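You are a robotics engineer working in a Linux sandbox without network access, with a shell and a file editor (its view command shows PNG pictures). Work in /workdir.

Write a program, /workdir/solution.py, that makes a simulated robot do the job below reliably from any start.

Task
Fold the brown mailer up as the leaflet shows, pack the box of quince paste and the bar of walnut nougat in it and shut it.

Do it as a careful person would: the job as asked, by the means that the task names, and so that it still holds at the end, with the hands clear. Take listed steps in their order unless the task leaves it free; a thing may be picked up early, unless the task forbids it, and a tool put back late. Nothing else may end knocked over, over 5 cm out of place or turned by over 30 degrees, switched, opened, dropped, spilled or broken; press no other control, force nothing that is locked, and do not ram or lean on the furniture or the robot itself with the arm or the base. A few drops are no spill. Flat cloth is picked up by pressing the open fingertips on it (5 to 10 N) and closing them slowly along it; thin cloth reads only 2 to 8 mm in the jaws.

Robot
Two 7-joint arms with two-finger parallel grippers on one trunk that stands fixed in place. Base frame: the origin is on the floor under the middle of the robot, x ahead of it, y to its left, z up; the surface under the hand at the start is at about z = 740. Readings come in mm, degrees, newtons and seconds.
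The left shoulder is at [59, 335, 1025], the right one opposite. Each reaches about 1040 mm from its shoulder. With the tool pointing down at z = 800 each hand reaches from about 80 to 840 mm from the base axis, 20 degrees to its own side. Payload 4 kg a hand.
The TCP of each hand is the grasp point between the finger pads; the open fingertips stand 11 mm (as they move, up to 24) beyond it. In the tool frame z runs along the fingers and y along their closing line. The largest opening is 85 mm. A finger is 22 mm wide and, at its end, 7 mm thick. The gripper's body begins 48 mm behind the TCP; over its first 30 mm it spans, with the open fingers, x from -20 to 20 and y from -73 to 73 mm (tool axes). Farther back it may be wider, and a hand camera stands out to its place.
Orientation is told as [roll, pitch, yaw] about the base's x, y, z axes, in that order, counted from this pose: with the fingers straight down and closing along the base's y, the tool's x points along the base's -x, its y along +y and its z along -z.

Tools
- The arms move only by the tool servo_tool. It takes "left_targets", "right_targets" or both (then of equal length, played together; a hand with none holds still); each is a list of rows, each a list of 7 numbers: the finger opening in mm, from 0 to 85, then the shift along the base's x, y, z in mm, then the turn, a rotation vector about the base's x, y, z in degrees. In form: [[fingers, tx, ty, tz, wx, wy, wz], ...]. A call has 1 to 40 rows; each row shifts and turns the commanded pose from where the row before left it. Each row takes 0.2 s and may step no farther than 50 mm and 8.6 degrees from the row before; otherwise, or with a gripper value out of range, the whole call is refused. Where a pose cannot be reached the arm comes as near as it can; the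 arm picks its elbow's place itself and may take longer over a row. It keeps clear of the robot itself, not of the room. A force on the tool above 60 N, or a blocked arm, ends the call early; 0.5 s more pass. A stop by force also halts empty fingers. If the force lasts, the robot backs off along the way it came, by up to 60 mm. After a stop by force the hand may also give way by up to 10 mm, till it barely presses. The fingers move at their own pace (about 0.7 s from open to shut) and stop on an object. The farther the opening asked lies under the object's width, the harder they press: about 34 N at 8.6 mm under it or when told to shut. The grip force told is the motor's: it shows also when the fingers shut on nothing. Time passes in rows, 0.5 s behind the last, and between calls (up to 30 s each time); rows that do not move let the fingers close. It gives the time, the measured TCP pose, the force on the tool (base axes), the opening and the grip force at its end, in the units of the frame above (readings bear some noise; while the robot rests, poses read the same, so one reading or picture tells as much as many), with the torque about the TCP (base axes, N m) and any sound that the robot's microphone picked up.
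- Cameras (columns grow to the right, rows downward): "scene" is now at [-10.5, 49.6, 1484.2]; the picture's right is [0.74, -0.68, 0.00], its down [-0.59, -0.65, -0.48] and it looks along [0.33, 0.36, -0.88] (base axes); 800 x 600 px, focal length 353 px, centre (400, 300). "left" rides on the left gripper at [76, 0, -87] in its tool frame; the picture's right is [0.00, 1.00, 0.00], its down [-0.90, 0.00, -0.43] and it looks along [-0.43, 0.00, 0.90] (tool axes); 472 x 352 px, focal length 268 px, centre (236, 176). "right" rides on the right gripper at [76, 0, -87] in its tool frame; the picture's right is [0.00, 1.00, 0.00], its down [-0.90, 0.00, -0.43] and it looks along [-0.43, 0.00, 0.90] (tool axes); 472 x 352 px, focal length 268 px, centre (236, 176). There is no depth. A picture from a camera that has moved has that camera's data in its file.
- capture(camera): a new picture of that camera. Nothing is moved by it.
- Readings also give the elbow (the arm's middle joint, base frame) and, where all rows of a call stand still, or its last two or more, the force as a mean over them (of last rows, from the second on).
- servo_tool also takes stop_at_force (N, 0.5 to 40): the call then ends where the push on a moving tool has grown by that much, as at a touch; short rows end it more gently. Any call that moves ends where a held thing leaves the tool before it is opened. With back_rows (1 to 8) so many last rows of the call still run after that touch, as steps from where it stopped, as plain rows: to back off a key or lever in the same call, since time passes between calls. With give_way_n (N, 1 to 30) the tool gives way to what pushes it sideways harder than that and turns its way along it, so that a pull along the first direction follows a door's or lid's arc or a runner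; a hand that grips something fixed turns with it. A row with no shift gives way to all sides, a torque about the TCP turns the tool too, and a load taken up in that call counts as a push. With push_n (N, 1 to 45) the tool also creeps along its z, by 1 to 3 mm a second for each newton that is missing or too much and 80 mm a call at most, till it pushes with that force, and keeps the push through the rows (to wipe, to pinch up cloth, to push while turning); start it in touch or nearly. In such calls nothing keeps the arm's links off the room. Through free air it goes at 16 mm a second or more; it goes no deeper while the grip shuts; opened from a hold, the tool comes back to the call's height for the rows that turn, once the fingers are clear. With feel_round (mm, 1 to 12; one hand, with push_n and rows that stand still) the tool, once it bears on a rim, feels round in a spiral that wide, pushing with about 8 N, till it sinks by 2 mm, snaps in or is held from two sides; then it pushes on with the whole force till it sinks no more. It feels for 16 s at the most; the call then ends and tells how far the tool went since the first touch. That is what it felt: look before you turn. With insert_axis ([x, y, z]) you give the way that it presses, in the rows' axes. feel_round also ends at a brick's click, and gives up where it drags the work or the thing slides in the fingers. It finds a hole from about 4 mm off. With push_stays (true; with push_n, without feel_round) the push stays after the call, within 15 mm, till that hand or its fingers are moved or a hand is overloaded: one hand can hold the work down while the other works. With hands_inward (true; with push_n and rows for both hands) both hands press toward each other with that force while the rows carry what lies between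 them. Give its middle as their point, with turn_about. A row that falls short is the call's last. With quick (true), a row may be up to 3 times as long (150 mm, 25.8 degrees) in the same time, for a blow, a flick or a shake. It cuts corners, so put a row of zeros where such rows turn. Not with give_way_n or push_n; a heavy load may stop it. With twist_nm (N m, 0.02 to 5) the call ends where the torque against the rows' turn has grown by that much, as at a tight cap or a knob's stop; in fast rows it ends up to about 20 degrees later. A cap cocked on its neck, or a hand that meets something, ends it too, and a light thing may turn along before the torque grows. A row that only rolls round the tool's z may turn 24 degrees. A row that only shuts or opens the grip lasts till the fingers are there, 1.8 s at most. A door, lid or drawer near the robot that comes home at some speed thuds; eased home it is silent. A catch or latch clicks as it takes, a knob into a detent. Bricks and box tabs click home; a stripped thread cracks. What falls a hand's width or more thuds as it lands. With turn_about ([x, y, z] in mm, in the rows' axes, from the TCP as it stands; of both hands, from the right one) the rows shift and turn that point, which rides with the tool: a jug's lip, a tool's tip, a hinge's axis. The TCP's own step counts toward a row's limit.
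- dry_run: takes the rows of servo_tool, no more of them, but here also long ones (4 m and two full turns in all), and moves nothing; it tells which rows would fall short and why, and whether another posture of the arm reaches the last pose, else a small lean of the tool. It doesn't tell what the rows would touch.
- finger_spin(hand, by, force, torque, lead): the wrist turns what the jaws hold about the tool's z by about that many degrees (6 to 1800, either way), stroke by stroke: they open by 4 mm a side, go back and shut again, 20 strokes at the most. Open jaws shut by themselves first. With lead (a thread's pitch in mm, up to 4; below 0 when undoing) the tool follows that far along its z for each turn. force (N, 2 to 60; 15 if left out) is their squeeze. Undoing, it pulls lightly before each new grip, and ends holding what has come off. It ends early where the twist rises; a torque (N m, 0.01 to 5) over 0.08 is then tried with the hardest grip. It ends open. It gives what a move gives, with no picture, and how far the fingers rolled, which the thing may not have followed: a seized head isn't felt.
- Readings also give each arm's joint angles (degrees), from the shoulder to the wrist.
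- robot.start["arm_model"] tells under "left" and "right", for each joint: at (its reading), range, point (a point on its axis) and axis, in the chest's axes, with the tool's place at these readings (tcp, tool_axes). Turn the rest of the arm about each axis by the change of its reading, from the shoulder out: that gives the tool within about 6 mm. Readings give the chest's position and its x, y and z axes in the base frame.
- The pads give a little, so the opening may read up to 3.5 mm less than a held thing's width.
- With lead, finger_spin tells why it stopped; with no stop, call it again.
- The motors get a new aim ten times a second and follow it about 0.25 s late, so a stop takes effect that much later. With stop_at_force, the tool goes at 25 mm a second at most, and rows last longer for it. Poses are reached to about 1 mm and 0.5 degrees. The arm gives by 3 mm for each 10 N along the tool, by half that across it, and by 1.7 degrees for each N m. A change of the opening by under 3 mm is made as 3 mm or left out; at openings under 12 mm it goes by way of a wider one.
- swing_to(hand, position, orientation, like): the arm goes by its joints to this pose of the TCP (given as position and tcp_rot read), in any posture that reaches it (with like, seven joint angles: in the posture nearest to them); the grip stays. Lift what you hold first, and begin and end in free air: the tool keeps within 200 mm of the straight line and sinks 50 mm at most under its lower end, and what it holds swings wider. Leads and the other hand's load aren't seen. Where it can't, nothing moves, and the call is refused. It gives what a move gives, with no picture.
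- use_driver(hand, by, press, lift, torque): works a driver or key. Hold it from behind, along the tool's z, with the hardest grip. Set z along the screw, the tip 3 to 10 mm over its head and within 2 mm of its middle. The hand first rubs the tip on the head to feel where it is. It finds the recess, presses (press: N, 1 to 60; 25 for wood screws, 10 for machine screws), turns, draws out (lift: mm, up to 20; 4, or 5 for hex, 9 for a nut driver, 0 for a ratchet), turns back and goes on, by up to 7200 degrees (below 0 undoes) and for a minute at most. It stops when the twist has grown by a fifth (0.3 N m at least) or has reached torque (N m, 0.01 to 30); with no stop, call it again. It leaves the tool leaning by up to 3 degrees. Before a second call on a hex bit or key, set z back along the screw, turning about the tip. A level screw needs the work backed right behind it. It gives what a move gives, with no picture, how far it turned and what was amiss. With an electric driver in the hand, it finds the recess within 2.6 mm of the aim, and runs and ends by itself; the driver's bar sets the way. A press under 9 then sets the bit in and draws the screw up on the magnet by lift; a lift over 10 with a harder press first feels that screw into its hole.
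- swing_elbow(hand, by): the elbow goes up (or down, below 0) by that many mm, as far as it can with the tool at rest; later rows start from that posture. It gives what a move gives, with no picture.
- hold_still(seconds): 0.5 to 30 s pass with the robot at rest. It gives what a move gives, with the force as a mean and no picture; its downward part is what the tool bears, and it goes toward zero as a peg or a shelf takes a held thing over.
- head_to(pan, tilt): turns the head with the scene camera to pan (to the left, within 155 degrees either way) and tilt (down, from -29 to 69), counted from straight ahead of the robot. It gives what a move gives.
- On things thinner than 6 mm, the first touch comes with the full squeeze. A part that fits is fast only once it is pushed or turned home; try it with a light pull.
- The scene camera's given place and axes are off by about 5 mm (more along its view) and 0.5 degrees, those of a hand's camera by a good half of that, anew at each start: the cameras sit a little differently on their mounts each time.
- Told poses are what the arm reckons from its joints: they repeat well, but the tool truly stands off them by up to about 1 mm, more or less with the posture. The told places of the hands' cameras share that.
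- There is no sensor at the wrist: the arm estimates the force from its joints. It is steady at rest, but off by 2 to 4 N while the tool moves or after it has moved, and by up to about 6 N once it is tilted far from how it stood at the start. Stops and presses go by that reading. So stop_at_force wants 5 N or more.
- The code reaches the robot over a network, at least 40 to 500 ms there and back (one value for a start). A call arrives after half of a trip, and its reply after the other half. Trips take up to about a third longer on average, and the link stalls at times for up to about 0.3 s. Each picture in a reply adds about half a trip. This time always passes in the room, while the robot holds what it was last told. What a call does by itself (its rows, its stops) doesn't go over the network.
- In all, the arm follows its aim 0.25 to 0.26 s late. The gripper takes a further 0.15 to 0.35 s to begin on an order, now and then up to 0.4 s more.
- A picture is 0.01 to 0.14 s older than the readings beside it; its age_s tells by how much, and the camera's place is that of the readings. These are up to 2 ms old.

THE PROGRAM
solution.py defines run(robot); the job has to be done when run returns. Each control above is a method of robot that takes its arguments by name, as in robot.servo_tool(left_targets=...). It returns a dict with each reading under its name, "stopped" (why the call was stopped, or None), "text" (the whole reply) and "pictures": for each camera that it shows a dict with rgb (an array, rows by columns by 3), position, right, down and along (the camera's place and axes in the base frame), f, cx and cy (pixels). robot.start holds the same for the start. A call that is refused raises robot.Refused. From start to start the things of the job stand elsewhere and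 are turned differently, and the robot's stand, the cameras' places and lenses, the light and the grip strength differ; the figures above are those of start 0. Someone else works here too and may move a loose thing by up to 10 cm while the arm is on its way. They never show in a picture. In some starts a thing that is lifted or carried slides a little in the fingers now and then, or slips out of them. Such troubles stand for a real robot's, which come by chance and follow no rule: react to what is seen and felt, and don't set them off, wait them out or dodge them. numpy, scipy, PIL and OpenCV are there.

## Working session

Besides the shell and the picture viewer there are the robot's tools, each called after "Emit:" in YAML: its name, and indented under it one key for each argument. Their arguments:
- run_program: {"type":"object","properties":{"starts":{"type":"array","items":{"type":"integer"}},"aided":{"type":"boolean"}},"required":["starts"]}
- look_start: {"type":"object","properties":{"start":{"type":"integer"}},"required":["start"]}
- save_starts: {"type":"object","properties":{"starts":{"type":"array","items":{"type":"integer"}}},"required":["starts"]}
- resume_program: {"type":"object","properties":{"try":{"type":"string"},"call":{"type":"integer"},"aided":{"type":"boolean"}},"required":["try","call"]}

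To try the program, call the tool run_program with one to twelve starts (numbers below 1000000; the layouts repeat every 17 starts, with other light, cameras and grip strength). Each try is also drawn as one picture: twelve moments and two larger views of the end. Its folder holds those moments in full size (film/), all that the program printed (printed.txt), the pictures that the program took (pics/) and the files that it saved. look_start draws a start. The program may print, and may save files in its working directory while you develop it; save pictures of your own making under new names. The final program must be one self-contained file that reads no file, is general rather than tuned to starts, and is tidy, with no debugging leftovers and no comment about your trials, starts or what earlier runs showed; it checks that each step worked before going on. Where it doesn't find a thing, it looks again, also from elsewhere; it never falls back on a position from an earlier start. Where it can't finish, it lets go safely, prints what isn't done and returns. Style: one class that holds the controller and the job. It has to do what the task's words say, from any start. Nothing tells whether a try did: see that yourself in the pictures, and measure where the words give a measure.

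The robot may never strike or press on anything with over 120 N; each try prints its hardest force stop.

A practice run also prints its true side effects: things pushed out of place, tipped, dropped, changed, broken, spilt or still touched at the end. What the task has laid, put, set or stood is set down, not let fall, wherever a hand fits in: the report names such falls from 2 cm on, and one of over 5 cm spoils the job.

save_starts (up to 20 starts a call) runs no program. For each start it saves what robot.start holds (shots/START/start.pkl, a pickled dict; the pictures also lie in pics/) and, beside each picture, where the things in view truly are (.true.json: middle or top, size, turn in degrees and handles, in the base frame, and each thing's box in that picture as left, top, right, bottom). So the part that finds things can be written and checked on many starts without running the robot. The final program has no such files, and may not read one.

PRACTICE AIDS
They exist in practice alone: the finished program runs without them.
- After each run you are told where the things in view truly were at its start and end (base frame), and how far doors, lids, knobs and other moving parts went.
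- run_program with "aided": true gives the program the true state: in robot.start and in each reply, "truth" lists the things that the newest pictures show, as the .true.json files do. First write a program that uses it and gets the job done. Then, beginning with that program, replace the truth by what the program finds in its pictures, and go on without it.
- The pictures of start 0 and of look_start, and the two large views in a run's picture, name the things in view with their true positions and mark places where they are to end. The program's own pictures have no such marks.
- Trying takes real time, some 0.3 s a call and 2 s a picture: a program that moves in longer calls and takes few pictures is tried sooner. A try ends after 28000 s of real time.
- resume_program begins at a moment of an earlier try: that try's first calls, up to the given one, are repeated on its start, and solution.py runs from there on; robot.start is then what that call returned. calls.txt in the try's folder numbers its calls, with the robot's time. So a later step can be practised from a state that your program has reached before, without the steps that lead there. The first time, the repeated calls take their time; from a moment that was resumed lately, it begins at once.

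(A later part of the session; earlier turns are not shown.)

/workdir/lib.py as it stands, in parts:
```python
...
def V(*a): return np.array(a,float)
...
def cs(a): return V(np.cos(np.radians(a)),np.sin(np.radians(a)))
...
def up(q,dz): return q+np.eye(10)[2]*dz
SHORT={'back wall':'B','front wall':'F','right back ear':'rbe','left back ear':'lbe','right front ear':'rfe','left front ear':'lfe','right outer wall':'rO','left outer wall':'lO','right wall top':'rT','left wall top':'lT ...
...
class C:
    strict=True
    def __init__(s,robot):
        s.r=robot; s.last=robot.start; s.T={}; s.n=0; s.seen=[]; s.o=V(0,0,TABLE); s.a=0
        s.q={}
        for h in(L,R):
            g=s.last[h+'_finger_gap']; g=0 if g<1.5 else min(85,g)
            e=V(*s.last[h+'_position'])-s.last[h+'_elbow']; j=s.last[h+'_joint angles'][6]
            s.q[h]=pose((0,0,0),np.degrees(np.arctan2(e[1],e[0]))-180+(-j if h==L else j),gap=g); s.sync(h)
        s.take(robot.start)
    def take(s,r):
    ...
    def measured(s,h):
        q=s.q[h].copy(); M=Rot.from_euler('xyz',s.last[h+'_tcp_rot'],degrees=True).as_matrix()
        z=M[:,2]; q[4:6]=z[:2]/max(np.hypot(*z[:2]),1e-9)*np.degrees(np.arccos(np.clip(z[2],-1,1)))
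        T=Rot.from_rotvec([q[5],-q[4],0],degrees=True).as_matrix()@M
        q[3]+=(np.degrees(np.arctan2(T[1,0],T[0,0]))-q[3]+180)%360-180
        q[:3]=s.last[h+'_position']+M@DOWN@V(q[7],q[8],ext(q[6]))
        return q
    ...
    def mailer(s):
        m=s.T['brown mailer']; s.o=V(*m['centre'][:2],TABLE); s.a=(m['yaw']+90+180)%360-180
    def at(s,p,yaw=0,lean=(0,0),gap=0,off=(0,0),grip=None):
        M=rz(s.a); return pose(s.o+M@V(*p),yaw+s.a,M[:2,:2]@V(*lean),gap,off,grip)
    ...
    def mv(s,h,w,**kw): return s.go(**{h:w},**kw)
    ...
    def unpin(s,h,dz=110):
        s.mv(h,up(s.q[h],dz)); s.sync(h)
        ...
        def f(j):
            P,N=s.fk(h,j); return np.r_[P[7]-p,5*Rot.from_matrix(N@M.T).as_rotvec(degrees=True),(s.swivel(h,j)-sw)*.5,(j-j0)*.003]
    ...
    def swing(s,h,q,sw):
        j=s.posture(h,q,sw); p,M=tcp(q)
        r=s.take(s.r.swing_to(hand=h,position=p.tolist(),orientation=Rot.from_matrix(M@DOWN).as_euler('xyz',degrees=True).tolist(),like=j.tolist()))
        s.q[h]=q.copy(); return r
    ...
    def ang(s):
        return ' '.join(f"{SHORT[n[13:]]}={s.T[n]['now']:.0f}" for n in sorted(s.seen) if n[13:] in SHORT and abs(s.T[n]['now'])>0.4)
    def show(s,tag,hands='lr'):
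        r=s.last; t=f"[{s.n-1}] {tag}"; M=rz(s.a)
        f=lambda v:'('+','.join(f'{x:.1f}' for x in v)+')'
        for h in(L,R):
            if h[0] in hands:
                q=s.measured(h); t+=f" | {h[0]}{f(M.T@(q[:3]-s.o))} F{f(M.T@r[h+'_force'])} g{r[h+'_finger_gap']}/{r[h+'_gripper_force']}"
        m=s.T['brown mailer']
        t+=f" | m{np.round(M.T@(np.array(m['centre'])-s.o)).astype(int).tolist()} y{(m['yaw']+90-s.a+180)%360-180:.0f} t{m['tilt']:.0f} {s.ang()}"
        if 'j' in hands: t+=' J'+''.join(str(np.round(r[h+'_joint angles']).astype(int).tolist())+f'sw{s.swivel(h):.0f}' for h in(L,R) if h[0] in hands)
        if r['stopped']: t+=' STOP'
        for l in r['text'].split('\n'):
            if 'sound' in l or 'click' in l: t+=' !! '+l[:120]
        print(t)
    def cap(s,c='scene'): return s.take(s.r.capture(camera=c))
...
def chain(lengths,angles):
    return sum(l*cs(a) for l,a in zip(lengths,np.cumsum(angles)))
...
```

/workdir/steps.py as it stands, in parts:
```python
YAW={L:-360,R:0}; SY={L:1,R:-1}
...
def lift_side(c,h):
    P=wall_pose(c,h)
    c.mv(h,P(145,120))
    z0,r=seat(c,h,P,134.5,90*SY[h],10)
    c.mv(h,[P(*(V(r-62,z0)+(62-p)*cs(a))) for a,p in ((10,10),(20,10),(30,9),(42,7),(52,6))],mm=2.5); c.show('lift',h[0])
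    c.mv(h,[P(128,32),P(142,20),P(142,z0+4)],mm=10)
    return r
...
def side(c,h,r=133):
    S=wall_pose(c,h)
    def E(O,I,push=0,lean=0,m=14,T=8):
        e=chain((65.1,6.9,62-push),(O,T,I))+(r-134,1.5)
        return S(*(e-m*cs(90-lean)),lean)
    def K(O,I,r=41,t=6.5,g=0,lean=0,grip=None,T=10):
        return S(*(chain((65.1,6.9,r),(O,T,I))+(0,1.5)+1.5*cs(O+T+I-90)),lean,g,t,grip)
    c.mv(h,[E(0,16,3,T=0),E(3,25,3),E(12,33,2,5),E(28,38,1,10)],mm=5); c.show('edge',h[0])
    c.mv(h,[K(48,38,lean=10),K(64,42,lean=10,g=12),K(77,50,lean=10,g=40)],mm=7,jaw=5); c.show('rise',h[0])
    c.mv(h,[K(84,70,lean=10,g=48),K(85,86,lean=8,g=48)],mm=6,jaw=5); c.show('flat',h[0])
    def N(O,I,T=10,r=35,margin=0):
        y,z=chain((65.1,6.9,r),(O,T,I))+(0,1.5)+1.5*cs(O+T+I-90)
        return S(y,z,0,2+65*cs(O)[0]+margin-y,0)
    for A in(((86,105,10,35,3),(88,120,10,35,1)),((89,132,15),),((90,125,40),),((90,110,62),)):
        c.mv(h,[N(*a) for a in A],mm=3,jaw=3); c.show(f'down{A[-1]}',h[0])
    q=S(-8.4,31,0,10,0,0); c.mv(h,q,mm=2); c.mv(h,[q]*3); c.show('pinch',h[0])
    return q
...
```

Emit:
resume_program:
  try: "047_start0"
  call: 158
  aided: true

```text
start 0: the program ran to its end; ended at 385 s after 20 calls; force stops 0; side effects: gift tray was pushed out of place; picture: runs/054_start0/film.png
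truly, at the start (base frame, mm): brown mailer middle [446.0, 617.0, 741.0], turned -103.0 degrees; box of quince paste middle [530.0, 228.0, 753.0], turned 169.0 degrees; brown mailer inside top [450.0, 616.0, 743.0], turned -103.0 degrees; bar of walnut nougat middle [407.0, 239.0, 753.0], turned 180.0 degrees; brown mailer back wall middle [533.0, 596.0, 741.0], turned to -0.0 degrees (shut 90.0, open 0.0); brown mailer right back ear middle [505.0, 485.0, 741.0], turned to 0.0 degrees (shut 90.0, open 0.0); brown mailer right outer wall middle [417.0, 494.0, 741.0], turned to -0.0 degrees (shut 90.0, open 0.0); brown mailer lid middle [618.0, 577.0, 741.0], turned to -0.0 degrees (shut 90.0, open 0.0); brown mailer right wall top middle [409.0, 459.0, 741.0], turned to 0.0 degrees (shut 90.0, open 0.0); brown mailer right lid wing middle [594.0, 473.0, 741.0], turned to 0.0 degrees (shut 90.0, open 0.0); brown mailer front wall middle [360.0, 637.0, 741.0], turned to 0.0 degrees (shut 90.0, open 0.0); brown mailer left back ear middle [558.0, 709.0, 741.0], turned to 0.0 degrees (shut 90.0, open 0.0); brown mailer right front ear middle [335.0, 525.0, 741.0], turned to -0.0 degrees (shut 90.0, open 0.0); brown mailer right inner wall middle [401.0, 425.0, 741.0], turned to 0.0 degrees (shut 90.0, open 0.0); brown mailer left outer wall middle [475.0, 739.0, 741.0], turned to -0.0 degrees (shut 90.0, open 0.0); brown mailer left lid wing middle [642.0, 680.0, 741.0], turned to 0.0 degrees (shut 90.0, open 0.0)
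truly, at the end (base frame, mm): brown mailer middle [402.0, 248.0, 741.0], turned -86.0 degrees; box of quince paste middle [780.0, 204.0, 753.0], turned -96.0 degrees; brown mailer inside top [406.0, 248.0, 743.0], turned -86.0 degrees; bar of walnut nougat middle [780.0, 80.0, 753.0], turned -85.0 degrees; brown mailer right inner wall middle [409.0, 144.0, 807.0], turned to 78.0 degrees (shut 90.0, open 0.0); brown mailer right lid wing middle [518.0, 150.0, 848.0], turned to -0.8 degrees (shut 90.0, open 0.0); brown mailer right wall top middle [412.0, 113.0, 795.0], turned to 35.4 degrees (shut 90.0, open 0.0); brown mailer right back ear middle [451.0, 155.0, 778.0], turned to 76.4 degrees (shut 90.0, open 0.0); brown mailer left lid wing middle [502.0, 361.0, 848.0], turned to 1.2 degrees (shut 90.0, open 0.0); brown mailer right front ear middle [373.0, 151.0, 776.0], turned to 80.5 degrees (shut 90.0, open 0.0); brown mailer right outer wall middle [410.0, 134.0, 767.0], turned to 50.5 degrees (shut 90.0, open 0.0); brown mailer lid middle [510.0, 256.0, 848.0], turned to -18.9 degrees (shut 90.0, open 0.0); brown mailer left back ear middle [438.0, 348.0, 778.0], turned to 71.8 degrees (shut 90.0, open 0.0); brown mailer left front ear middle [358.0, 341.0, 776.0], turned to 76.2 degrees (shut 90.0, open 0.0); brown mailer back wall middle [468.0, 252.0, 773.0], turned to 72.7 degrees (shut 90.0, open 0.0); brown mailer tuck flap middle [559.0, 259.0, 916.0], turned to 1.2 degrees (shut 90.0, open 0.0)
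truly, parts that move: brown mailer back wall turns from 90 (shut) to 0 (open) degrees: -0 at the start, -0 to 91.5 on the way, 72.7 at the end; brown mailer right back ear turns from 90 (shut) to 0 (open) degrees: 0 at the start, 0 to 76.4 on the way, 76.4 at the end; brown mailer right outer wall turns from 90 (shut) to 0 (open) degrees: -0 at the start, -0 to 90.5 on the way, 50.5 at the end; brown mailer lid turns from 90 (shut) to 0 (open) degrees: -0 at the start, -18.9 to -0 on the way, -18.9 at the end; brown mailer right wall top turns from 90 (shut) to 0 (open) degrees: 0 at the start, 0 to 67.8 on the way, 35.4 at the end; brown mailer right lid wing turns from 90 (shut) to 0 (open) degrees: 0 at the start, -0.8 to 0 on the way, -0.8 at the end; brown mailer front wall turns from 90 (shut) to 0 (open) degrees: 0 at the start, 0 to 91.5 on the way, 91.4 at the end; brown mailer left back ear turns from 90 (shut) to 0 (open) degrees: 0 at the start, 0 to 75.8 on the way, 71.8 at the end
[2] tilt | r(42.2,-95.9,34.8) F(-2.0,-2.3,2.1) g29.6/2.3 | m[7, -2, 2] y4 t0 B=92 F=92 lbe=74 lfe=79 lW=1 lO=1 rfe=90 rI=132 rW=-1 rO=90 rT=20
[3] g21 | r(43.3,-94.2,31.9) F(-1.2,-1.9,7.6) g24.1/9.8 | m[7, -2, 1] y4 t0 B=92 F=92 lbe=74 lfe=79 lW=1 lO=1 rfe=90 rI=136 rW=-1 rO=90 rT=23
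[4] g15 | r(43.7,-93.2,29.3) F(-2.0,-3.7,10.7) g19.0/13.1 | m[7, -2, 1] y4 t0 B=92 F=91 lbe=74 lfe=78 lW=1 lO=1 rfe=90 rI=132 rW=-1 rO=90 rT=34
[6] g10 | r(44.0,-93.4,27.1) F(-0.2,-1.3,6.4) g13.9/9.7 | m[7, -2, 1] y4 t0 B=91 F=91 lbe=74 lfe=78 lW=1 lO=1 rfe=90 rI=126 rW=-1 rO=90 rT=48
[7] press10 | r(44.3,-93.7,25.6) F(-1.1,-3.9,12.2) g13.3/8.3 | m[7, -2, 1] y4 t0 B=91 F=91 lbe=74 lfe=78 lW=1 lO=1 rfe=90 rI=124 rW=-1 rO=90 rT=51
[8] press5 | r(44.5,-93.9,20.1) F(-0.4,-3.9,11.5) g12.2/7.6 | m[7, -2, 1] y4 t0 B=91 F=91 lbe=74 lfe=78 lW=1 lO=1 rfe=90 rI=123 rW=-1 rO=90 rT=53
[9] press0 | r(44.4,-93.9,17.7) F(-2.6,-6.7,17.7) g12.2/6.0 | m[7, -2, 1] y4 t0 B=91 F=91 lbe=74 lfe=78 lW=1 lO=1 rfe=90 rI=122 rW=-1 rO=90 rT=55
[10] press-5 | r(44.2,-93.9,17.1) F(-3.9,-8.9,24.8) g12.2/6.9 | m[7, -2, 1] y4 t0 B=91 F=91 lbe=74 lfe=78 lW=1 lO=1 rfe=90 rI=122 rW=-1 rO=90 rT=56
[11] press-10 | r(43.9,-94.0,16.6) F(-6.0,-11.4,32.9) g12.2/6.1 | m[7, -2, 1] y4 t0 B=91 F=91 lbe=74 lfe=78 lW=1 lO=1 rfe=90 rI=121 rW=-1 rO=90 rT=57
[12] press-15 | r(43.7,-93.8,16.1) F(-7.6,-13.9,41.0) g11.9/7.3 | m[7, -2, 1] y4 t0 B=91 F=91 lbe=74 lfe=78 lW=1 lO=1 rfe=90 rI=119 rW=-1 rO=90 rT=58
[13] g13 | r(44.3,-95.2,14.8) F(-5.0,-13.8,40.4) g13.9/0.2 | m[8, -2, 1] y4 t0 B=91 F=91 lbe=74 lfe=78 lW=1 lO=1 rfe=90 rI=110 rW=-1 rO=90 rT=67
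[14] g16 | r(45.3,-96.6,14.5) F(-4.7,-14.8,46.1) g16.7/0.1 | m[8, -2, 1] y4 t0 B=91 F=91 lbe=73 lfe=78 lW=1 lO=1 rfe=90 rI=108 rW=-1 rO=90 rT=68
[15] eased | r(45.2,-98.8,16.6) F(2.1,-1.8,4.4) g17.3/0.5 | m[7, -2, 1] y4 t0 B=91 F=91 lbe=73 lfe=78 lW=1 lO=1 rfe=90 rI=110 rW=-1 rO=90 rT=68
[16] open | r(41.5,-104.9,31.2) F(-1.5,0.4,-0.6) g30.3/0.3 | m[7, -2, 2] y4 t1 B=91 F=91 lbe=73 lfe=78 lW=1 lO=1 rfe=90 rI=110 rW=-1 rO=90 rT=56
[20] end | r(42.5,-104.9,140.6) F(-0.5,0.9,-1.1) g29.9/0.2 | m[7, -2, 1] y4 t0 B=73 lbe=72 lfe=76 lW=1 lO=1 L=-19 rfe=80 rI=78 rW=-1 rO=50 rT=35 T=1 J[71, 41, 4, 86, 42, 48, 84]sw-2
```

```bash
cd /workdir && cat > ex/i2.py <<'E'
def job(robot):
    c=C(robot); c.mailer(); c.a=0; h=R; sy=-1
    c.o=V(395,250,TABLE); t=37
    def N(g,z,y=1.5,grip=None,X=28): return c.at((X,sy*(93.2+y),z+11*cs(t)[1]),YAW[h],(-t,0),g,(0,sy*g/2),grip)
    c.q[R]=N(30,27); c.cap()
    c.mv(h,N(21,20),mm=2,jaw=3); c.show('g21','r')
    c.mv(h,N(15,12),mm=2,jaw=3); c.show('g15','r')
    z=5
    c.mv(h,N(12,z),mm=2,jaw=3); c.show('g12','r')
    c.mv(h,N(9.5,z-1,grip=0),mm=.3); c.show('g0','r')
    for k in range(8):
        z-=5; c.mv(h,N(9.5,z,grip=0),mm=2); c.show(f'press{z:.0f}',h[0])
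        if c.last[h+'_force'][2]>38: break
    for g in (10,13,16):
        z-=1; c.mv(h,N(g,z,y=1.5+(g-10)/2),mm=.3); c.show(f'g{g}','r')
    z=c.measured(h)[2]-TABLE-11*cs(t)[1]
    c.mv(h,N(16,z,y=4.5),mm=5); c.show('eased','r')
    q=N(30,25,12); c.mv(R,q); c.show('open','r'); c.mv(R,up(q,110)); c.unpin(L); c.cap(L); c.cap(); c.show('end','rj')
E
./mk i2
```

```text
(no output)
```

Emit:
resume_program:
  try: "047_start0"
  call: 158
  aided: true

```text
start 0: the program ran to its end; ended at 383 s after 17 calls; force stops 0; side effects: gift tray was pushed out of place; picture: runs/055_start0/film.png
truly, at the start (base frame, mm): brown mailer middle [446.0, 617.0, 741.0], turned -103.0 degrees; box of quince paste middle [530.0, 228.0, 753.0], turned 169.0 degrees; brown mailer inside top [450.0, 616.0, 743.0], turned -103.0 degrees; bar of walnut nougat middle [407.0, 239.0, 753.0], turned 180.0 degrees; brown mailer back wall middle [533.0, 596.0, 741.0], turned to -0.0 degrees (shut 90.0, open 0.0); brown mailer right back ear middle [505.0, 485.0, 741.0], turned to 0.0 degrees (shut 90.0, open 0.0); brown mailer right outer wall middle [417.0, 494.0, 741.0], turned to -0.0 degrees (shut 90.0, open 0.0); brown mailer lid middle [618.0, 577.0, 741.0], turned to -0.0 degrees (shut 90.0, open 0.0); brown mailer right wall top middle [409.0, 459.0, 741.0], turned to 0.0 degrees (shut 90.0, open 0.0); brown mailer right lid wing middle [594.0, 473.0, 741.0], turned to 0.0 degrees (shut 90.0, open 0.0); brown mailer front wall middle [360.0, 637.0, 741.0], turned to 0.0 degrees (shut 90.0, open 0.0); brown mailer left back ear middle [558.0, 709.0, 741.0], turned to 0.0 degrees (shut 90.0, open 0.0); brown mailer right front ear middle [335.0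, 525.0, 741.0], turned to -0.0 degrees (shut 90.0, open 0.0); brown mailer right inner wall middle [401.0, 425.0, 741.0], turned to 0.0 degrees (shut 90.0, open 0.0); brown mailer left outer wall middle [475.0, 739.0, 741.0], turned to -0.0 degrees (shut 90.0, open 0.0); brown mailer left lid wing middle [642.0, 680.0, 741.0], turned to 0.0 degrees (shut 90.0, open 0.0)
truly, at the end (base frame, mm): brown mailer middle [395.0, 250.0, 741.0], turned -90.0 degrees; box of quince paste middle [780.0, 204.0, 753.0], turned -96.0 degrees; brown mailer inside top [399.0, 250.0, 743.0], turned -90.0 degrees; bar of walnut nougat middle [780.0, 80.0, 753.0], turned -85.0 degrees; brown mailer right inner wall middle [395.0, 146.0, 808.0], turned to 77.6 degrees (shut 90.0, open 0.0); brown mailer right lid wing middle [505.0, 144.0, 847.0], turned to -0.8 degrees (shut 90.0, open 0.0); brown mailer right wall top middle [395.0, 115.0, 796.0], turned to 35.5 degrees (shut 90.0, open 0.0); brown mailer right back ear middle [438.0, 154.0, 779.0], turned to 75.9 degrees (shut 90.0, open 0.0); brown mailer left lid wing middle [503.0, 356.0, 848.0], turned to 1.2 degrees (shut 90.0, open 0.0); brown mailer right front ear middle [359.0, 156.0, 776.0], turned to 80.6 degrees (shut 90.0, open 0.0); brown mailer right outer wall middle [395.0, 136.0, 767.0], turned to 50.9 degrees (shut 90.0, open 0.0); brown mailer left back ear middle [437.0, 347.0, 779.0], turned to 74.0 degrees (shut 90.0, open 0.0); brown mailer left front ear middle [358.0, 344.0, 776.0], turned to 79.7 degrees (shut 90.0, open 0.0); brown mailer lid middle [504.0, 250.0, 847.0], turned to -18.9 degrees (shut 90.0, open 0.0); brown mailer back wall middle [461.0, 250.0, 773.0], turned to 72.2 degrees (shut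 90.0, open 0.0); brown mailer tuck flap middle [553.0, 251.0, 915.0], turned to 1.2 degrees (shut 90.0, open 0.0)
truly, parts that move: brown mailer back wall turns from 90 (shut) to 0 (open) degrees: -0 at the start, -0 to 91.5 on the way, 72.2 at the end; brown mailer right back ear turns from 90 (shut) to 0 (open) degrees: 0 at the start, 0 to 75.9 on the way, 75.9 at the end; brown mailer right outer wall turns from 90 (shut) to 0 (open) degrees: -0 at the start, -0 to 90.5 on the way, 50.9 at the end; brown mailer lid turns from 90 (shut) to 0 (open) degrees: -0 at the start, -18.9 to -0 on the way, -18.9 at the end; brown mailer right wall top turns from 90 (shut) to 0 (open) degrees: 0 at the start, 0 to 67.8 on the way, 35.5 at the end; brown mailer right lid wing turns from 90 (shut) to 0 (open) degrees: 0 at the start, -0.8 to 0 on the way, -0.8 at the end; brown mailer front wall turns from 90 (shut) to 0 (open) degrees: 0 at the start, 0 to 91.5 on the way, 82.2 at the end; brown mailer left back ear turns from 90 (shut) to 0 (open) degrees: 0 at the start, 0 to 75.8 on the way, 74 at the end
[2] g21 | r(28.1,-93.4,30.6) F(1.6,2.8,5.9) g23.5/7.1 | m[0, 0, 1] y0 t0 B=92 F=92 lbe=76 lfe=81 lW=1 rfe=90 rI=135 rW=-1 rO=90 rT=24
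[3] g15 | r(28.2,-92.8,27.9) F(-1.3,-0.5,15.5) g18.7/12.0 | m[0, 0, 1] y0 t0 B=92 F=91 lbe=76 lfe=81 lW=1 rfe=90 rI=131 rW=-1 rO=90 rT=35
[4] g12 | r(28.7,-93.3,22.6) F(-1.0,-0.3,16.8) g15.0/11.1 | m[0, 0, 1] y0 t0 B=91 F=91 lbe=76 lfe=81 lW=1 rfe=90 rI=127 rW=-1 rO=90 rT=45
[5] g0 | r(28.9,-94.7,20.5) F(-0.8,-1.6,17.4) g9.2/32.2 | m[0, 0, 1] y0 t0 B=91 F=91 lbe=76 lfe=81 lW=1 rfe=90 rI=122 rW=-1 rO=90 rT=57
[6] press0 | r(28.9,-94.7,20.4) F(-2.3,-3.7,24.5) g9.2/31.1 | m[0, 0, 1] y0 t0 B=91 F=91 lbe=76 lfe=81 lW=1 rfe=90 rI=122 rW=-1 rO=90 rT=58
[7] press-5 | r(28.9,-94.7,20.3) F(-4.3,-6.2,34.0) g9.2/31.5 | m[0, 0, 1] y0 t0 B=91 F=91 lbe=76 lfe=81 lW=1 rfe=90 rI=121 rW=-1 rO=90 rT=59
[8] press-10 | r(29.0,-94.7,20.2) F(-5.4,-8.5,40.5) g9.2/31.8 | m[0, 0, 1] y0 t0 B=91 F=91 lbe=76 lfe=81 lW=1 rfe=90 rI=120 rW=-1 rO=90 rT=60
[9] g10 | r(26.9,-93.9,17.8) F(-6.5,-9.2,37.2) g11.6/4.0 | m[0, 0, 1] y0 t0 B=91 F=91 lbe=76 lfe=81 lW=1 rfe=90 rI=110 rW=-1 rO=90 rT=67
[10] g13 | r(27.4,-95.0,17.5) F(-6.6,-11.3,39.7) g13.3/0.1 | m[0, 0, 1] y0 t0 B=91 F=91 lbe=75 lfe=81 lW=1 rfe=90 rI=109 rW=-1 rO=90 rT=67
[11] g16 | r(28.2,-96.3,17.3) F(-7.0,-13.9,40.8) g16.3/0.0 | m[0, 0, 1] y0 t0 B=91 F=91 lbe=75 lfe=81 lW=1 rfe=90 rI=107 rW=-1 rO=90 rT=68
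[12] eased | r(28.9,-98.4,19.2) F(1.9,-1.4,4.6) g16.3/1.0 | m[0, 0, 1] y0 t0 B=91 F=91 lbe=75 lfe=81 lW=1 rfe=90 rI=109 rW=-1 rO=90 rT=67
[13] open | r(28.2,-105.4,31.5) F(0.9,0.4,-1.4) g30.3/0.0 | m[0, 0, 3] y0 t1 B=91 F=91 lbe=75 lfe=81 lW=1 lO=1 rfe=90 rI=110 rW=-1 rO=90 rT=57
[17] end | r(28.4,-104.9,141.1) F(0.0,1.6,-0.8) g30.3/0.1 | m[0, 0, 1] y0 t0 B=72 lbe=74 lfe=80 lW=1 L=-19 rbe=76 rfe=81 rI=78 rW=-1 rO=51 rT=36 T=1 J[76, 40, 8, 89, 45, 47, 78]sw-4
```

```bash
cd /workdir && cat > ex/i2.py <<'E'
def job(robot):
    c=C(robot); c.mailer(); c.a=0; h=R; sy=-1
    c.o=V(395,250,TABLE); t=37
    def N(g,z,y=1.5,grip=None,X=28): return c.at((X,sy*(93.2+y),z+11*cs(t)[1]),YAW[h],(-t,0),g,(0,sy*g/2),grip)
    c.q[R]=N(30,27); c.cap()
    c.mv(h,[N(21,20),N(15,12),N(13,5),N(13,-6)],mm=2,jaw=3); c.show('g13','r')
    z=-6
    for g in (0,13,0,13):
        z-=1; c.mv(h,N(10,z,grip=g),mm=.25); c.show(f'g{g}','r')
    z=c.measured(h)[2]-TABLE-11*cs(t)[1]
    c.mv(h,N(16,z,y=4.5),mm=5); c.show('eased','r')
    q=N(30,25,12); c.mv(R,q); c.show('open','r'); c.mv(R,up(q,110)); c.unpin(L); c.cap(L); c.cap(); c.show('end','rj')
E
./mk i2
```

```text
(no output)
```

Emit:
resume_program:
  try: "047_start0"
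  call: 158
  aided: true

```text
start 0: the program ran to its end; ended at 378 s after 12 calls; force stops 0; side effects: gift tray was pushed out of place; picture: runs/056_start0/film.png
truly, at the start (base frame, mm): brown mailer middle [446.0, 617.0, 741.0], turned -103.0 degrees; box of quince paste middle [530.0, 228.0, 753.0], turned 169.0 degrees; brown mailer inside top [450.0, 616.0, 743.0], turned -103.0 degrees; bar of walnut nougat middle [407.0, 239.0, 753.0], turned 180.0 degrees; brown mailer back wall middle [533.0, 596.0, 741.0], turned to -0.0 degrees (shut 90.0, open 0.0); brown mailer right back ear middle [505.0, 485.0, 741.0], turned to 0.0 degrees (shut 90.0, open 0.0); brown mailer right outer wall middle [417.0, 494.0, 741.0], turned to -0.0 degrees (shut 90.0, open 0.0); brown mailer lid middle [618.0, 577.0, 741.0], turned to -0.0 degrees (shut 90.0, open 0.0); brown mailer right wall top middle [409.0, 459.0, 741.0], turned to 0.0 degrees (shut 90.0, open 0.0); brown mailer right lid wing middle [594.0, 473.0, 741.0], turned to 0.0 degrees (shut 90.0, open 0.0); brown mailer front wall middle [360.0, 637.0, 741.0], turned to 0.0 degrees (shut 90.0, open 0.0); brown mailer left back ear middle [558.0, 709.0, 741.0], turned to 0.0 degrees (shut 90.0, open 0.0); brown mailer right front ear middle [335.0, 525.0, 741.0], turned to -0.0 degrees (shut 90.0, open 0.0); brown mailer right inner wall middle [401.0, 425.0, 741.0], turned to 0.0 degrees (shut 90.0, open 0.0); brown mailer left outer wall middle [475.0, 739.0, 741.0], turned to -0.0 degrees (shut 90.0, open 0.0); brown mailer left lid wing middle [642.0, 680.0, 741.0], turned to 0.0 degrees (shut 90.0, open 0.0)
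truly, at the end (base frame, mm): brown mailer middle [394.0, 250.0, 741.0], turned -90.0 degrees; box of quince paste middle [780.0, 204.0, 753.0], turned -96.0 degrees; brown mailer inside top [398.0, 250.0, 743.0], turned -90.0 degrees; bar of walnut nougat middle [780.0, 80.0, 753.0], turned -85.0 degrees; brown mailer right inner wall middle [394.0, 145.0, 807.0], turned to 76.7 degrees (shut 90.0, open 0.0); brown mailer right lid wing middle [504.0, 144.0, 848.0], turned to -0.8 degrees (shut 90.0, open 0.0); brown mailer right wall top middle [395.0, 115.0, 795.0], turned to 36.7 degrees (shut 90.0, open 0.0); brown mailer left lid wing middle [502.0, 356.0, 848.0], turned to 1.2 degrees (shut 90.0, open 0.0); brown mailer right back ear middle [437.0, 154.0, 779.0], turned to 76.2 degrees (shut 90.0, open 0.0); brown mailer right front ear middle [358.0, 155.0, 776.0], turned to 80.5 degrees (shut 90.0, open 0.0); brown mailer right outer wall middle [394.0, 136.0, 767.0], turned to 50.5 degrees (shut 90.0, open 0.0); brown mailer left back ear middle [436.0, 346.0, 778.0], turned to 74.4 degrees (shut 90.0, open 0.0); brown mailer lid middle [503.0, 250.0, 848.0], turned to -18.9 degrees (shut 90.0, open 0.0); brown mailer left front ear middle [357.0, 344.0, 776.0], turned to 80.0 degrees (shut 90.0, open 0.0); brown mailer back wall middle [460.0, 250.0, 773.0], turned to 72.4 degrees (shut 90.0, open 0.0); brown mailer tuck flap middle [552.0, 250.0, 915.0], turned to 1.2 degrees (shut 90.0, open 0.0)
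truly, parts that move: brown mailer back wall turns from 90 (shut) to 0 (open) degrees: -0 at the start, -0 to 91.5 on the way, 72.4 at the end; brown mailer right back ear turns from 90 (shut) to 0 (open) degrees: 0 at the start, 0 to 76.2 on the way, 76.2 at the end; brown mailer right outer wall turns from 90 (shut) to 0 (open) degrees: -0 at the start, -0 to 90.4 on the way, 50.5 at the end; brown mailer lid turns from 90 (shut) to 0 (open) degrees: -0 at the start, -18.9 to -0 on the way, -18.9 at the end; brown mailer right wall top turns from 90 (shut) to 0 (open) degrees: 0 at the start, 0 to 69.2 on the way, 36.7 at the end; brown mailer right lid wing turns from 90 (shut) to 0 (open) degrees: 0 at the start, -0.8 to 0 on the way, -0.8 at the end; brown mailer front wall turns from 90 (shut) to 0 (open) degrees: 0 at the start, 0 to 91.5 on the way, 91.2 at the end; brown mailer left back ear turns from 90 (shut) to 0 (open) degrees: 0 at the start, 0 to 75.8 on the way, 74.4 at the end
[2] g13 | r(28.3,-93.4,20.9) F(-3.9,-5.6,34.1) g15.3/7.6 | m[0, 0, 1] y0 t0 B=91 F=91 lbe=76 lfe=81 lW=1 rfe=90 rI=125 rW=-1 rO=90 rT=48
[3] g0 | r(28.4,-94.8,19.9) F(-3.6,-4.5,32.9) g9.5/33.5 | m[0, 0, 1] y0 t0 B=91 F=91 lbe=76 lfe=81 lW=1 rfe=90 rI=122 rW=-1 rO=90 rT=57
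[4] g13 | r(27.7,-92.7,18.0) F(-5.9,-8.2,32.4) g13.6/2.3 | m[0, 0, 1] y0 t0 B=91 F=91 lbe=76 lfe=81 lW=1 rfe=90 rI=109 rW=-1 rO=90 rT=66
[5] g0 | r(28.0,-95.3,18.2) F(-4.9,-7.5,34.2) g9.5/31.0 | m[0, 0, 1] y0 t0 B=91 F=91 lbe=76 lfe=81 lW=1 rfe=90 rI=112 rW=-1 rO=90 rT=68
[6] g13 | r(27.6,-93.1,17.4) F(-8.1,-9.0,32.2) g13.6/0.2 | m[0, 0, 1] y0 t0 B=91 F=91 lbe=76 lfe=81 lW=1 rfe=90 rI=108 rW=-1 rO=90 rT=69
[7] eased | r(28.8,-97.3,19.7) F(-0.2,0.8,0.3) g16.3/0.0 | m[0, 0, 1] y0 t0 B=91 F=91 lbe=76 lfe=81 lW=1 rfe=90 rI=108 rW=-1 rO=90 rT=68
[8] open | r(28.3,-104.8,33.4) F(-0.4,1.4,-1.6) g30.9/0.2 | m[0, 0, 3] y0 t1 B=91 F=91 lbe=76 lfe=81 lW=1 lO=2 rfe=90 rI=108 rW=-1 rO=90 rT=58
[12] end | r(27.9,-105.1,143.0) F(-0.5,-0.9,-0.5) g30.3/0.0 | m[-1, 0, 1] y0 t0 B=72 lbe=74 lfe=80 lW=1 L=-19 rbe=76 rfe=80 rI=77 rW=-1 rO=50 rT=37 T=1 J[77, 40, 8, 89, 44, 47, 79]sw-4
```

```bash
cd /workdir && python3 - <<'E'
s=open('lib.py').read()
s=s.replace("""        if 'j' in hands:""","""        for w in('right','left'):
            k=[f'brown mailer {w} {p}' for p in('outer wall','wall top','inner wall')]
            if all(n in s.seen for n in k) and s.T[k[2]]['now']>60 and s.T[k[0]]['now']>80:
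                t+=' foot'+f(chain((65.1,6.9,66.2),[s.T[n]['now'] for n in k])*(-1,1)+(0,1.5))
        if 'j' in hands:""")
s=s.replace("and abs(s.T[n]['now'])>0.4)","and abs(s.T[n]['now'])>2.4 and SHORT[n[13:]] not in s.mute)").replace("    strict=True\n","    strict=True; mute=()\n")
open('lib.py','w').write(s)
E
cat > ex/i2.py <<'E'
def job(robot):
    c=C(robot); c.mailer(); c.a=0; h=R; sy=-1; c.mute=('lbe','lfe','rfe','rbe','L')
    c.o=V(395,250,TABLE); t=37
    def N(g,z,y=1.5,grip=None,X=28): return c.at((X,sy*(93.2+y),z+11*cs(t)[1]),YAW[h],(-t,0),g,(0,sy*g/2),grip)
    c.q[R]=N(30,27); c.cap()
    c.mv(h,[N(21,20),N(15,14)],mm=2,jaw=3); c.show('g15','r')
    c.unpin(L); c.show('free','r')
    q=N(10,12,grip=9.3); c.mv(h,q,mm=.5); c.show('g9','r')
    def step(dz,grip,mm=2):
        F=c.last[h+'_force']; q=c.q[h].copy(); q[:3]+=(F[0]/2,F[1]/2,dz); q[9]=grip; c.mv(h,q,mm=mm); c.show(f'dz{dz} g{grip}','r')
    for k in range(9):
        step(-5,9.3)
        if c.last[h+'_force'][2]>36: break
    step(-1,9.3,.5)
    for g in (13,6,13): step(-1,g,.4)
    z=c.measured(h)[2]-TABLE-11*cs(t)[1]
    c.mv(h,N(16,z,y=4.5),mm=5); c.show('eased','r')
    q=N(30,25,12); c.mv(R,q); c.show('open','r'); c.mv(R,up(q,110)); c.cap(L); c.cap(); c.show('end','rj')
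E
./mk i2
```

```text
(no output)
```

Emit:
resume_program:
  try: "047_start0"
  call: 158
  aided: true

```text
start 0: the program ran to its end; ended at 389 s after 19 calls; force stops 0; side effects: gift tray was pushed out of place; picture: runs/057_start0/film.png
truly, at the start (base frame, mm): brown mailer middle [446.0, 617.0, 741.0], turned -103.0 degrees; box of quince paste middle [530.0, 228.0, 753.0], turned 169.0 degrees; brown mailer inside top [450.0, 616.0, 743.0], turned -103.0 degrees; bar of walnut nougat middle [407.0, 239.0, 753.0], turned 180.0 degrees; brown mailer back wall middle [533.0, 596.0, 741.0], turned to -0.0 degrees (shut 90.0, open 0.0); brown mailer right back ear middle [505.0, 485.0, 741.0], turned to 0.0 degrees (shut 90.0, open 0.0); brown mailer right outer wall middle [417.0, 494.0, 741.0], turned to -0.0 degrees (shut 90.0, open 0.0); brown mailer lid middle [618.0, 577.0, 741.0], turned to -0.0 degrees (shut 90.0, open 0.0); brown mailer right wall top middle [409.0, 459.0, 741.0], turned to 0.0 degrees (shut 90.0, open 0.0); brown mailer right lid wing middle [594.0, 473.0, 741.0], turned to 0.0 degrees (shut 90.0, open 0.0); brown mailer front wall middle [360.0, 637.0, 741.0], turned to 0.0 degrees (shut 90.0, open 0.0); brown mailer left back ear middle [558.0, 709.0, 741.0], turned to 0.0 degrees (shut 90.0, open 0.0); brown mailer right front ear middle [335.0, 525.0, 741.0], turned to -0.0 degrees (shut 90.0, open 0.0); brown mailer right inner wall middle [401.0, 425.0, 741.0], turned to 0.0 degrees (shut 90.0, open 0.0); brown mailer left outer wall middle [475.0, 739.0, 741.0], turned to -0.0 degrees (shut 90.0, open 0.0); brown mailer left lid wing middle [642.0, 680.0, 741.0], turned to 0.0 degrees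 (shut 90.0, open 0.0)
truly, at the end (base frame, mm): brown mailer middle [394.0, 250.0, 741.0], turned -89.0 degrees; box of quince paste middle [780.0, 204.0, 753.0], turned -96.0 degrees; brown mailer inside top [398.0, 251.0, 743.0], turned -89.0 degrees; bar of walnut nougat middle [780.0, 80.0, 753.0], turned -85.0 degrees; brown mailer right lid wing middle [476.0, 146.0, 858.0], turned to -0.8 degrees (shut 90.0, open 0.0); brown mailer left lid wing middle [470.0, 358.0, 858.0], turned to 1.2 degrees (shut 90.0, open 0.0); brown mailer right wall top middle [396.0, 160.0, 806.0], turned to 92.1 degrees (shut 90.0, open 0.0); brown mailer lid middle [473.0, 252.0, 858.0], turned to -19.0 degrees (shut 90.0, open 0.0); brown mailer right inner wall middle [396.0, 164.0, 774.0], turned to 87.3 degrees (shut 90.0, open 0.0); brown mailer right outer wall middle [396.0, 157.0, 774.0], turned to 89.6 degrees (shut 90.0, open 0.0); brown mailer tuck flap middle [503.0, 253.0, 936.0], turned to 1.2 degrees (shut 90.0, open 0.0); brown mailer left back ear middle [425.0, 347.0, 774.0], turned to 75.7 degrees (shut 90.0, open 0.0); brown mailer left front ear middle [359.0, 343.0, 774.0], turned to 81.4 degrees (shut 90.0, open 0.0); brown mailer back wall middle [452.0, 252.0, 774.0], turned to 87.6 degrees (shut 90.0, open 0.0); brown mailer front wall middle [336.0, 249.0, 774.0], turned to 87.9 degrees (shut 90.0, open 0.0); brown mailer left outer wall middle [391.0, 376.0, 742.0], turned to 0.0 degrees (shut 90.0, open 0.0)
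truly, parts that move: brown mailer back wall turns from 90 (shut) to 0 (open) degrees: -0 at the start, -0 to 91.5 on the way, 87.6 at the end; brown mailer right back ear turns from 90 (shut) to 0 (open) degrees: 0 at the start, 0 to 0 on the way, 0 at the end; brown mailer right outer wall turns from 90 (shut) to 0 (open) degrees: -0 at the start, -0 to 90.5 on the way, 89.6 at the end; brown mailer lid turns from 90 (shut) to 0 (open) degrees: -0 at the start, -19 to -0 on the way, -19 at the end; brown mailer right wall top turns from 90 (shut) to 0 (open) degrees: 0 at the start, 0 to 93 on the way, 92.1 at the end; brown mailer right lid wing turns from 90 (shut) to 0 (open) degrees: 0 at the start, -0.8 to 0 on the way, -0.8 at the end; brown mailer front wall turns from 90 (shut) to 0 (open) degrees: 0 at the start, 0 to 91.5 on the way, 87.9 at the end; brown mailer left back ear turns from 90 (shut) to 0 (open) degrees: 0 at the start, 0 to 75.8 on the way, 75.7 at the end
[2] g15 | r(28.1,-92.3,28.5) F(0.4,1.6,12.0) g19.7/12.4 | m[0, 0, 1] y0 t0 B=92 F=92 rI=132 rO=90 rT=33 foot(20.8,8.2)
[3] free | r(28.1,-93.8,25.9) F(0.5,0.8,8.5) g16.7/5.0 | m[0, 0, 1] y0 t0 B=91 F=91 rI=128 rO=90 rT=42 foot(16.6,6.5)
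[4] g9 | r(28.5,-94.6,21.6) F(0.8,1.9,4.4) g10.5/3.4 | m[0, 0, 1] y0 t0 B=91 F=91 rI=121 rO=90 rT=57 foot(8.1,4.2)
[5] dz-5 g9.3 | r(28.5,-94.6,20.4) F(-2.1,-2.1,12.5) g9.9/2.7 | m[0, 0, 1] y0 t0 B=91 F=91 rI=120 rO=90 rT=58 foot(7.7,4.0)
[6] dz-5 g9.3 | r(28.1,-94.5,19.4) F(-0.5,-0.8,18.3) g9.9/3.1 | m[0, 0, 2] y0 t0 B=82 F=90 rI=114 rO=90 rT=65 foot(7.7,3.3)
[7] dz-5 g9.3 | r(28.1,-94.5,18.5) F(-2.1,-3.0,26.7) g10.5/4.3 | m[0, 0, 1] y0 t0 B=82 F=86 rI=110 rO=90 rT=68 foot(8.1,3.0)
[8] dz-5 g9.3 | r(28.0,-94.5,18.1) F(-0.8,-2.0,32.8) g10.5/4.4 | m[0, 0, 2] y0 t0 B=82 F=85 rI=109 rO=90 rT=69 foot(8.2,2.9)
(left the tool)
[10] dz-5 g9.3 | r(27.4,-93.4,16.5) F(-4.2,-3.8,41.7) g10.5/5.3 | m[-1, 0, 2] y1 t0 B=83 F=84 rI=100 rO=90 rT=80 foot(7.3,1.6) !! heard: click, click
[11] dz-1 g9.3 | r(27.3,-93.6,15.6) F(0.0,-1.7,40.8) g10.5/3.7 | m[-1, 0, 2] y2 t0 B=84 F=88 rI=93 rO=90 rT=87 foot(6.4,0.7)
[12] dz-1 g13 | r(27.7,-93.0,15.1) F(2.0,0.2,37.5) g12.9/0.3 | m[-1, 0, 1] y2 t0 B=88 F=88 rI=89 rO=90 rT=91 foot(6.4,0.2)
[13] dz-1 g6 | r(27.5,-94.3,14.8) F(-0.8,-1.8,39.1) g9.9/10.6 | m[-1, 0, 2] y2 t0 B=88 F=88 rI=88 rO=90 rT=93 foot(6.4,0.1)
[14] dz-1 g13 | r(27.1,-92.4,14.7) F(0.7,0.4,38.4) g13.3/0.0 | m[-1, 1, 1] y1 t0 B=88 F=88 rI=87 rO=90 rT=93 foot(6.4,0.0)
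[15] eased | r(28.5,-96.9,17.2) F(-0.9,0.0,4.7) g16.0/0.0 | m[-1, 1, 1] y1 t0 B=88 F=88 rI=87 rO=90 rT=92 foot(7.6,0.2)
[16] open | r(29.3,-104.1,31.8) F(-1.1,0.0,-1.3) g29.9/0.1 | m[-1, 0, 1] y1 t0 B=88 F=88 rI=87 rO=90 rT=92 foot(7.6,0.2)
[19] end | r(28.4,-104.3,142.6) F(0.3,-0.6,-1.1) g29.9/0.1 | m[-1, 0, 1] y1 t0 B=88 F=88 rI=87 rO=90 rT=92 foot(7.6,0.2) J[76, 40, 7, 89, 44, 47, 78]sw-4
```

```bash
cd /workdir && cat ex/h3.py; grep -v '^clock\|^left\|^right\|^chest\|^head' runs/041_start0/printed.txt | cut -c1-200 | head -30; python3 - <<'E'
s=open('steps.py').read()
i=s.index("    for A in(((86,105,10,35,3)")
s=s[:i]+'''    c.mv(h,N(86,105,10,35,3),mm=3,jaw=3); c.show('crease',h[0])
    c.mv(h,[K(85,86,lean=8,g=48),K(77,55,lean=10,g=60,t=22),up(K(77,55,lean=10,g=60,t=22),70)],mm=12,jaw=6); c.show('off',h[0])
def hold_wall(c,h,X=0):
    q=c.at((X,SY[h]*89.8,30),YAW[h],gap=30); g=q.copy(); g[6]=10; g[9]=0
    c.mv(h,[up(q,80),q],mm=25); c.mv(h,[g]*2); c.mv(h,[g]*5,push_n=30,push_stays=True); c.show('hold',h[0])
def close_side(c,h,free=None,t=37,X=28):
    sy=SY[h]
    def A(O,lean=25,g=56,back=0):
        y,z=52*cs(O)+1.5*cs(O-90)+(0,1.5)+back*cs(O-lean)
        return c.at((X,sy*(93.2+y),z),YAW[h],(0,sy*(lean+90-O)),g,(0,sy*g/2))
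    def N(g,z,t=t,y=1.5,grip=None): return c.at((X,sy*(93.2+y),z+11*cs(t)[1]),YAW[h],(-t,0),g,(0,sy*g/2),grip)
    c.mv(h,[up(A(50,back=70),50),A(46,back=70),A(46)],mm=20); c.show('in',h[0])
    c.mv(h,[A(O) for O in (55,65,75,83,91)],mm=6); c.show('upright',h[0])
    c.mv(h,[A(91,12,46),N(35,53,0)],mm=5,jaw=4,deg=4); c.show('flat',h[0])
    c.mv(h,[N(31,46,10),N(30,34),N(30,27)],mm=5,jaw=4,deg=5); c.show('down',h[0])
    c.mv(h,[N(21,20),N(15,14)],mm=2,jaw=3); c.show('g15',h[0])
    if free: c.unpin(free)
    def step(dz,grip,mm=2):
        F=c.last[h+'_force']; q=c.q[h].copy(); q[:3]+=(F[0]/2,F[1]/2,dz); q[9]=grip
        r=c.mv(h,q,mm=mm); c.show(f'dz{dz} g{grip}',h[0]); return 'click' in c.heard
    c.heard=''
    c.mv(h,N(10,12,grip=8.3),mm=.5); c.show('g8',h[0])
    for k in range(9):
        if step(-5,8.3) or c.last[h+'_force'][2]>38: break
    for g in (13,5,13,5,13):
        if step(-1,g,.4) and g==13: break
    z=c.measured(h)[2]-TABLE-11*cs(t)[1]
    c.mv(h,[N(16,z,y=4.5),N(30,25,y=12)],mm=5); c.mv(h,up(c.q[h],100)); c.show('open',h[0])
'''
open('steps.py','w').write(s)
s=open('lib.py').read()
s=s.replace("        s.n+=1\n","        s.n+=1; s.heard+=' '.join(l for l in r['text'].split('\\n') if l.startswith('heard'))\n").replace("mute=()","mute=(); heard=''")
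open('lib.py','w').write(s)
E
cat > ex/i3.py <<'E'
def job(robot):
    c=C(robot); c.mailer(); c.mute=('rfe','rbe','L','rO','rI','rT')
    hold_wall(c,R)
    c.mv(L,c.at((0,230,200),-90)); c.swing(L,c.at((0,240,140),-360),60); c.cap(); c.cap(L)
    r=lift_side(c,L); side(c,L,r); print('calls',c.n-1); c.cap()
    close_side(c,L,R); c.cap(); c.cap(L); c.show('end','lj')
E
./mk i3; grep -c . runs/057_start0/calls.txt; tail -3 runs/057_start0/calls.txt | cut -c1-200
```

```text
def job(robot):
    c=C(robot); c.mailer(); c.a=0
    r=lift_side(c,R); print('calls',c.n-1)
    q=side(c,R,r); c.cap(R)
    q=c.at((0,-89.7,32),0,gap=30); c.mv(R,q); c.show('open','r'); c.mv(R,up(q,110)); c.cap(R); c.cap(); c.show('end','rj')
[4] seat z0=-0.5 edge=133.3 lag=8.8 | r(0.6,-226.5,-0.3) F(-1.5,-10.7,9.3) g0.0/27.0 | m[0, 0, 1] y0 t0 B=61 F=68 lbe=76 lfe=81 rbe=75 rfe=80
[5] lift | r(0.5,-205.4,46.2) F(-2.0,-11.5,9.0) g0.0/27.5 | m[0, 0, 1] y0 t0 B=61 F=68 lbe=76 lfe=81 rbe=75 rfe=80 rI=38 rT=9
calls 6
[7] edge | r(0.2,-169.7,81.1) F(-0.6,-0.3,0.5) g0.0/27.4 | m[0, 0, 1] y0 t0 B=61 F=68 lbe=76 lfe=81 rbe=75 rfe=80 rI=38 rO=30 rT=12
[8] rise | r(0.1,-79.2,101.4) F(-0.2,0.6,2.0) g40.8/0.0 | m[0, 0, 1] y0 t0 B=61 F=68 lbe=76 lfe=81 rbe=87 rfe=87 rI=32 rW=-1 rO=85 rT=8
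[9] flat | r(-0.2,-56.2,76.5) F(-2.0,0.9,3.3) g49.0/0.8 | m[0, 0, 1] y0 t0 B=61 F=68 lbe=76 lfe=81 rbe=101 rfe=105 rI=60 rW=-1 rO=96 rT=18
[10] down(88, 120, 10, 35, 1) | r(-0.1,-62.0,59.8) F(-2.2,-0.3,8.8) g33.3/1.2 | m[0, 0, 1] y0 t0 B=61 F=68 lbe=76 lfe=81 rbe=100 rfe=103 rI=100 rW=-1 rO=95 rT=16
[11] down(89, 132, 15) | r(0.1,-68.9,53.6) F(-2.8,-2.3,12.2) g28.6/8.7 | m[0, 0, 1] y0 t0 B=61 F=68 lbe=76 lfe=81 rbe=90 rfe=90 rI=117 rW=-1 rO=90 rT=17
[12] down(90, 125, 40) | r(0.3,-75.0,54.3) F(-5.9,-6.9,24.1) g21.8/11.6 | m[0, 0, 1] y0 t0 B=62 F=69 lbe=76 lfe=81 rbe=91 rfe=91 rI=114 rW=-1 rO=90 rT=23
[13] down(90, 110, 62) | r(0.3,-76.4,54.2) F(-6.0,-5.5,27.8) g21.1/19.7 | m[0, 0, 1] y0 t0 B=62 F=69 lbe=76 lfe=81 rbe=91 rfe=91 rI=113 rW=-1 rO=90 rT=23
[15] pinch | r(0.3,-78.7,54.2) F(-7.5,-5.8,34.6) g21.1/32.6 | m[0, 0, 1] y0 t0 B=62 F=69 lbe=76 lfe=81 rbe=90 rfe=90 rI=116 rW=-1 rO=90 rT=21
[17] open | r(0.8,-79.5,46.9) F(-3.6,5.2,18.4) g32.0/5.3 | m[0, 0, 1] y0 t0 B=62 F=69 lfe=81 rbe=90 rfe=89 rI=115 rW=-1 rO=90 rT=21
(left the tool)
[21] end | r(-0.3,-90.0,142.0) F(-1.0,1.6,-1.5) g29.9/0.0 | m[0, 0, 1] y0 t0 B=62 F=69 lfe=81 L=-19 rbe=75 rfe=80 rI=67 rW=-1 rO=51 J[45, 47, -22, 64, 16, 72, 114]sw17
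177
175 388.6 s servo_tool
176 388.8 s capture
177 389.1 s capture
```

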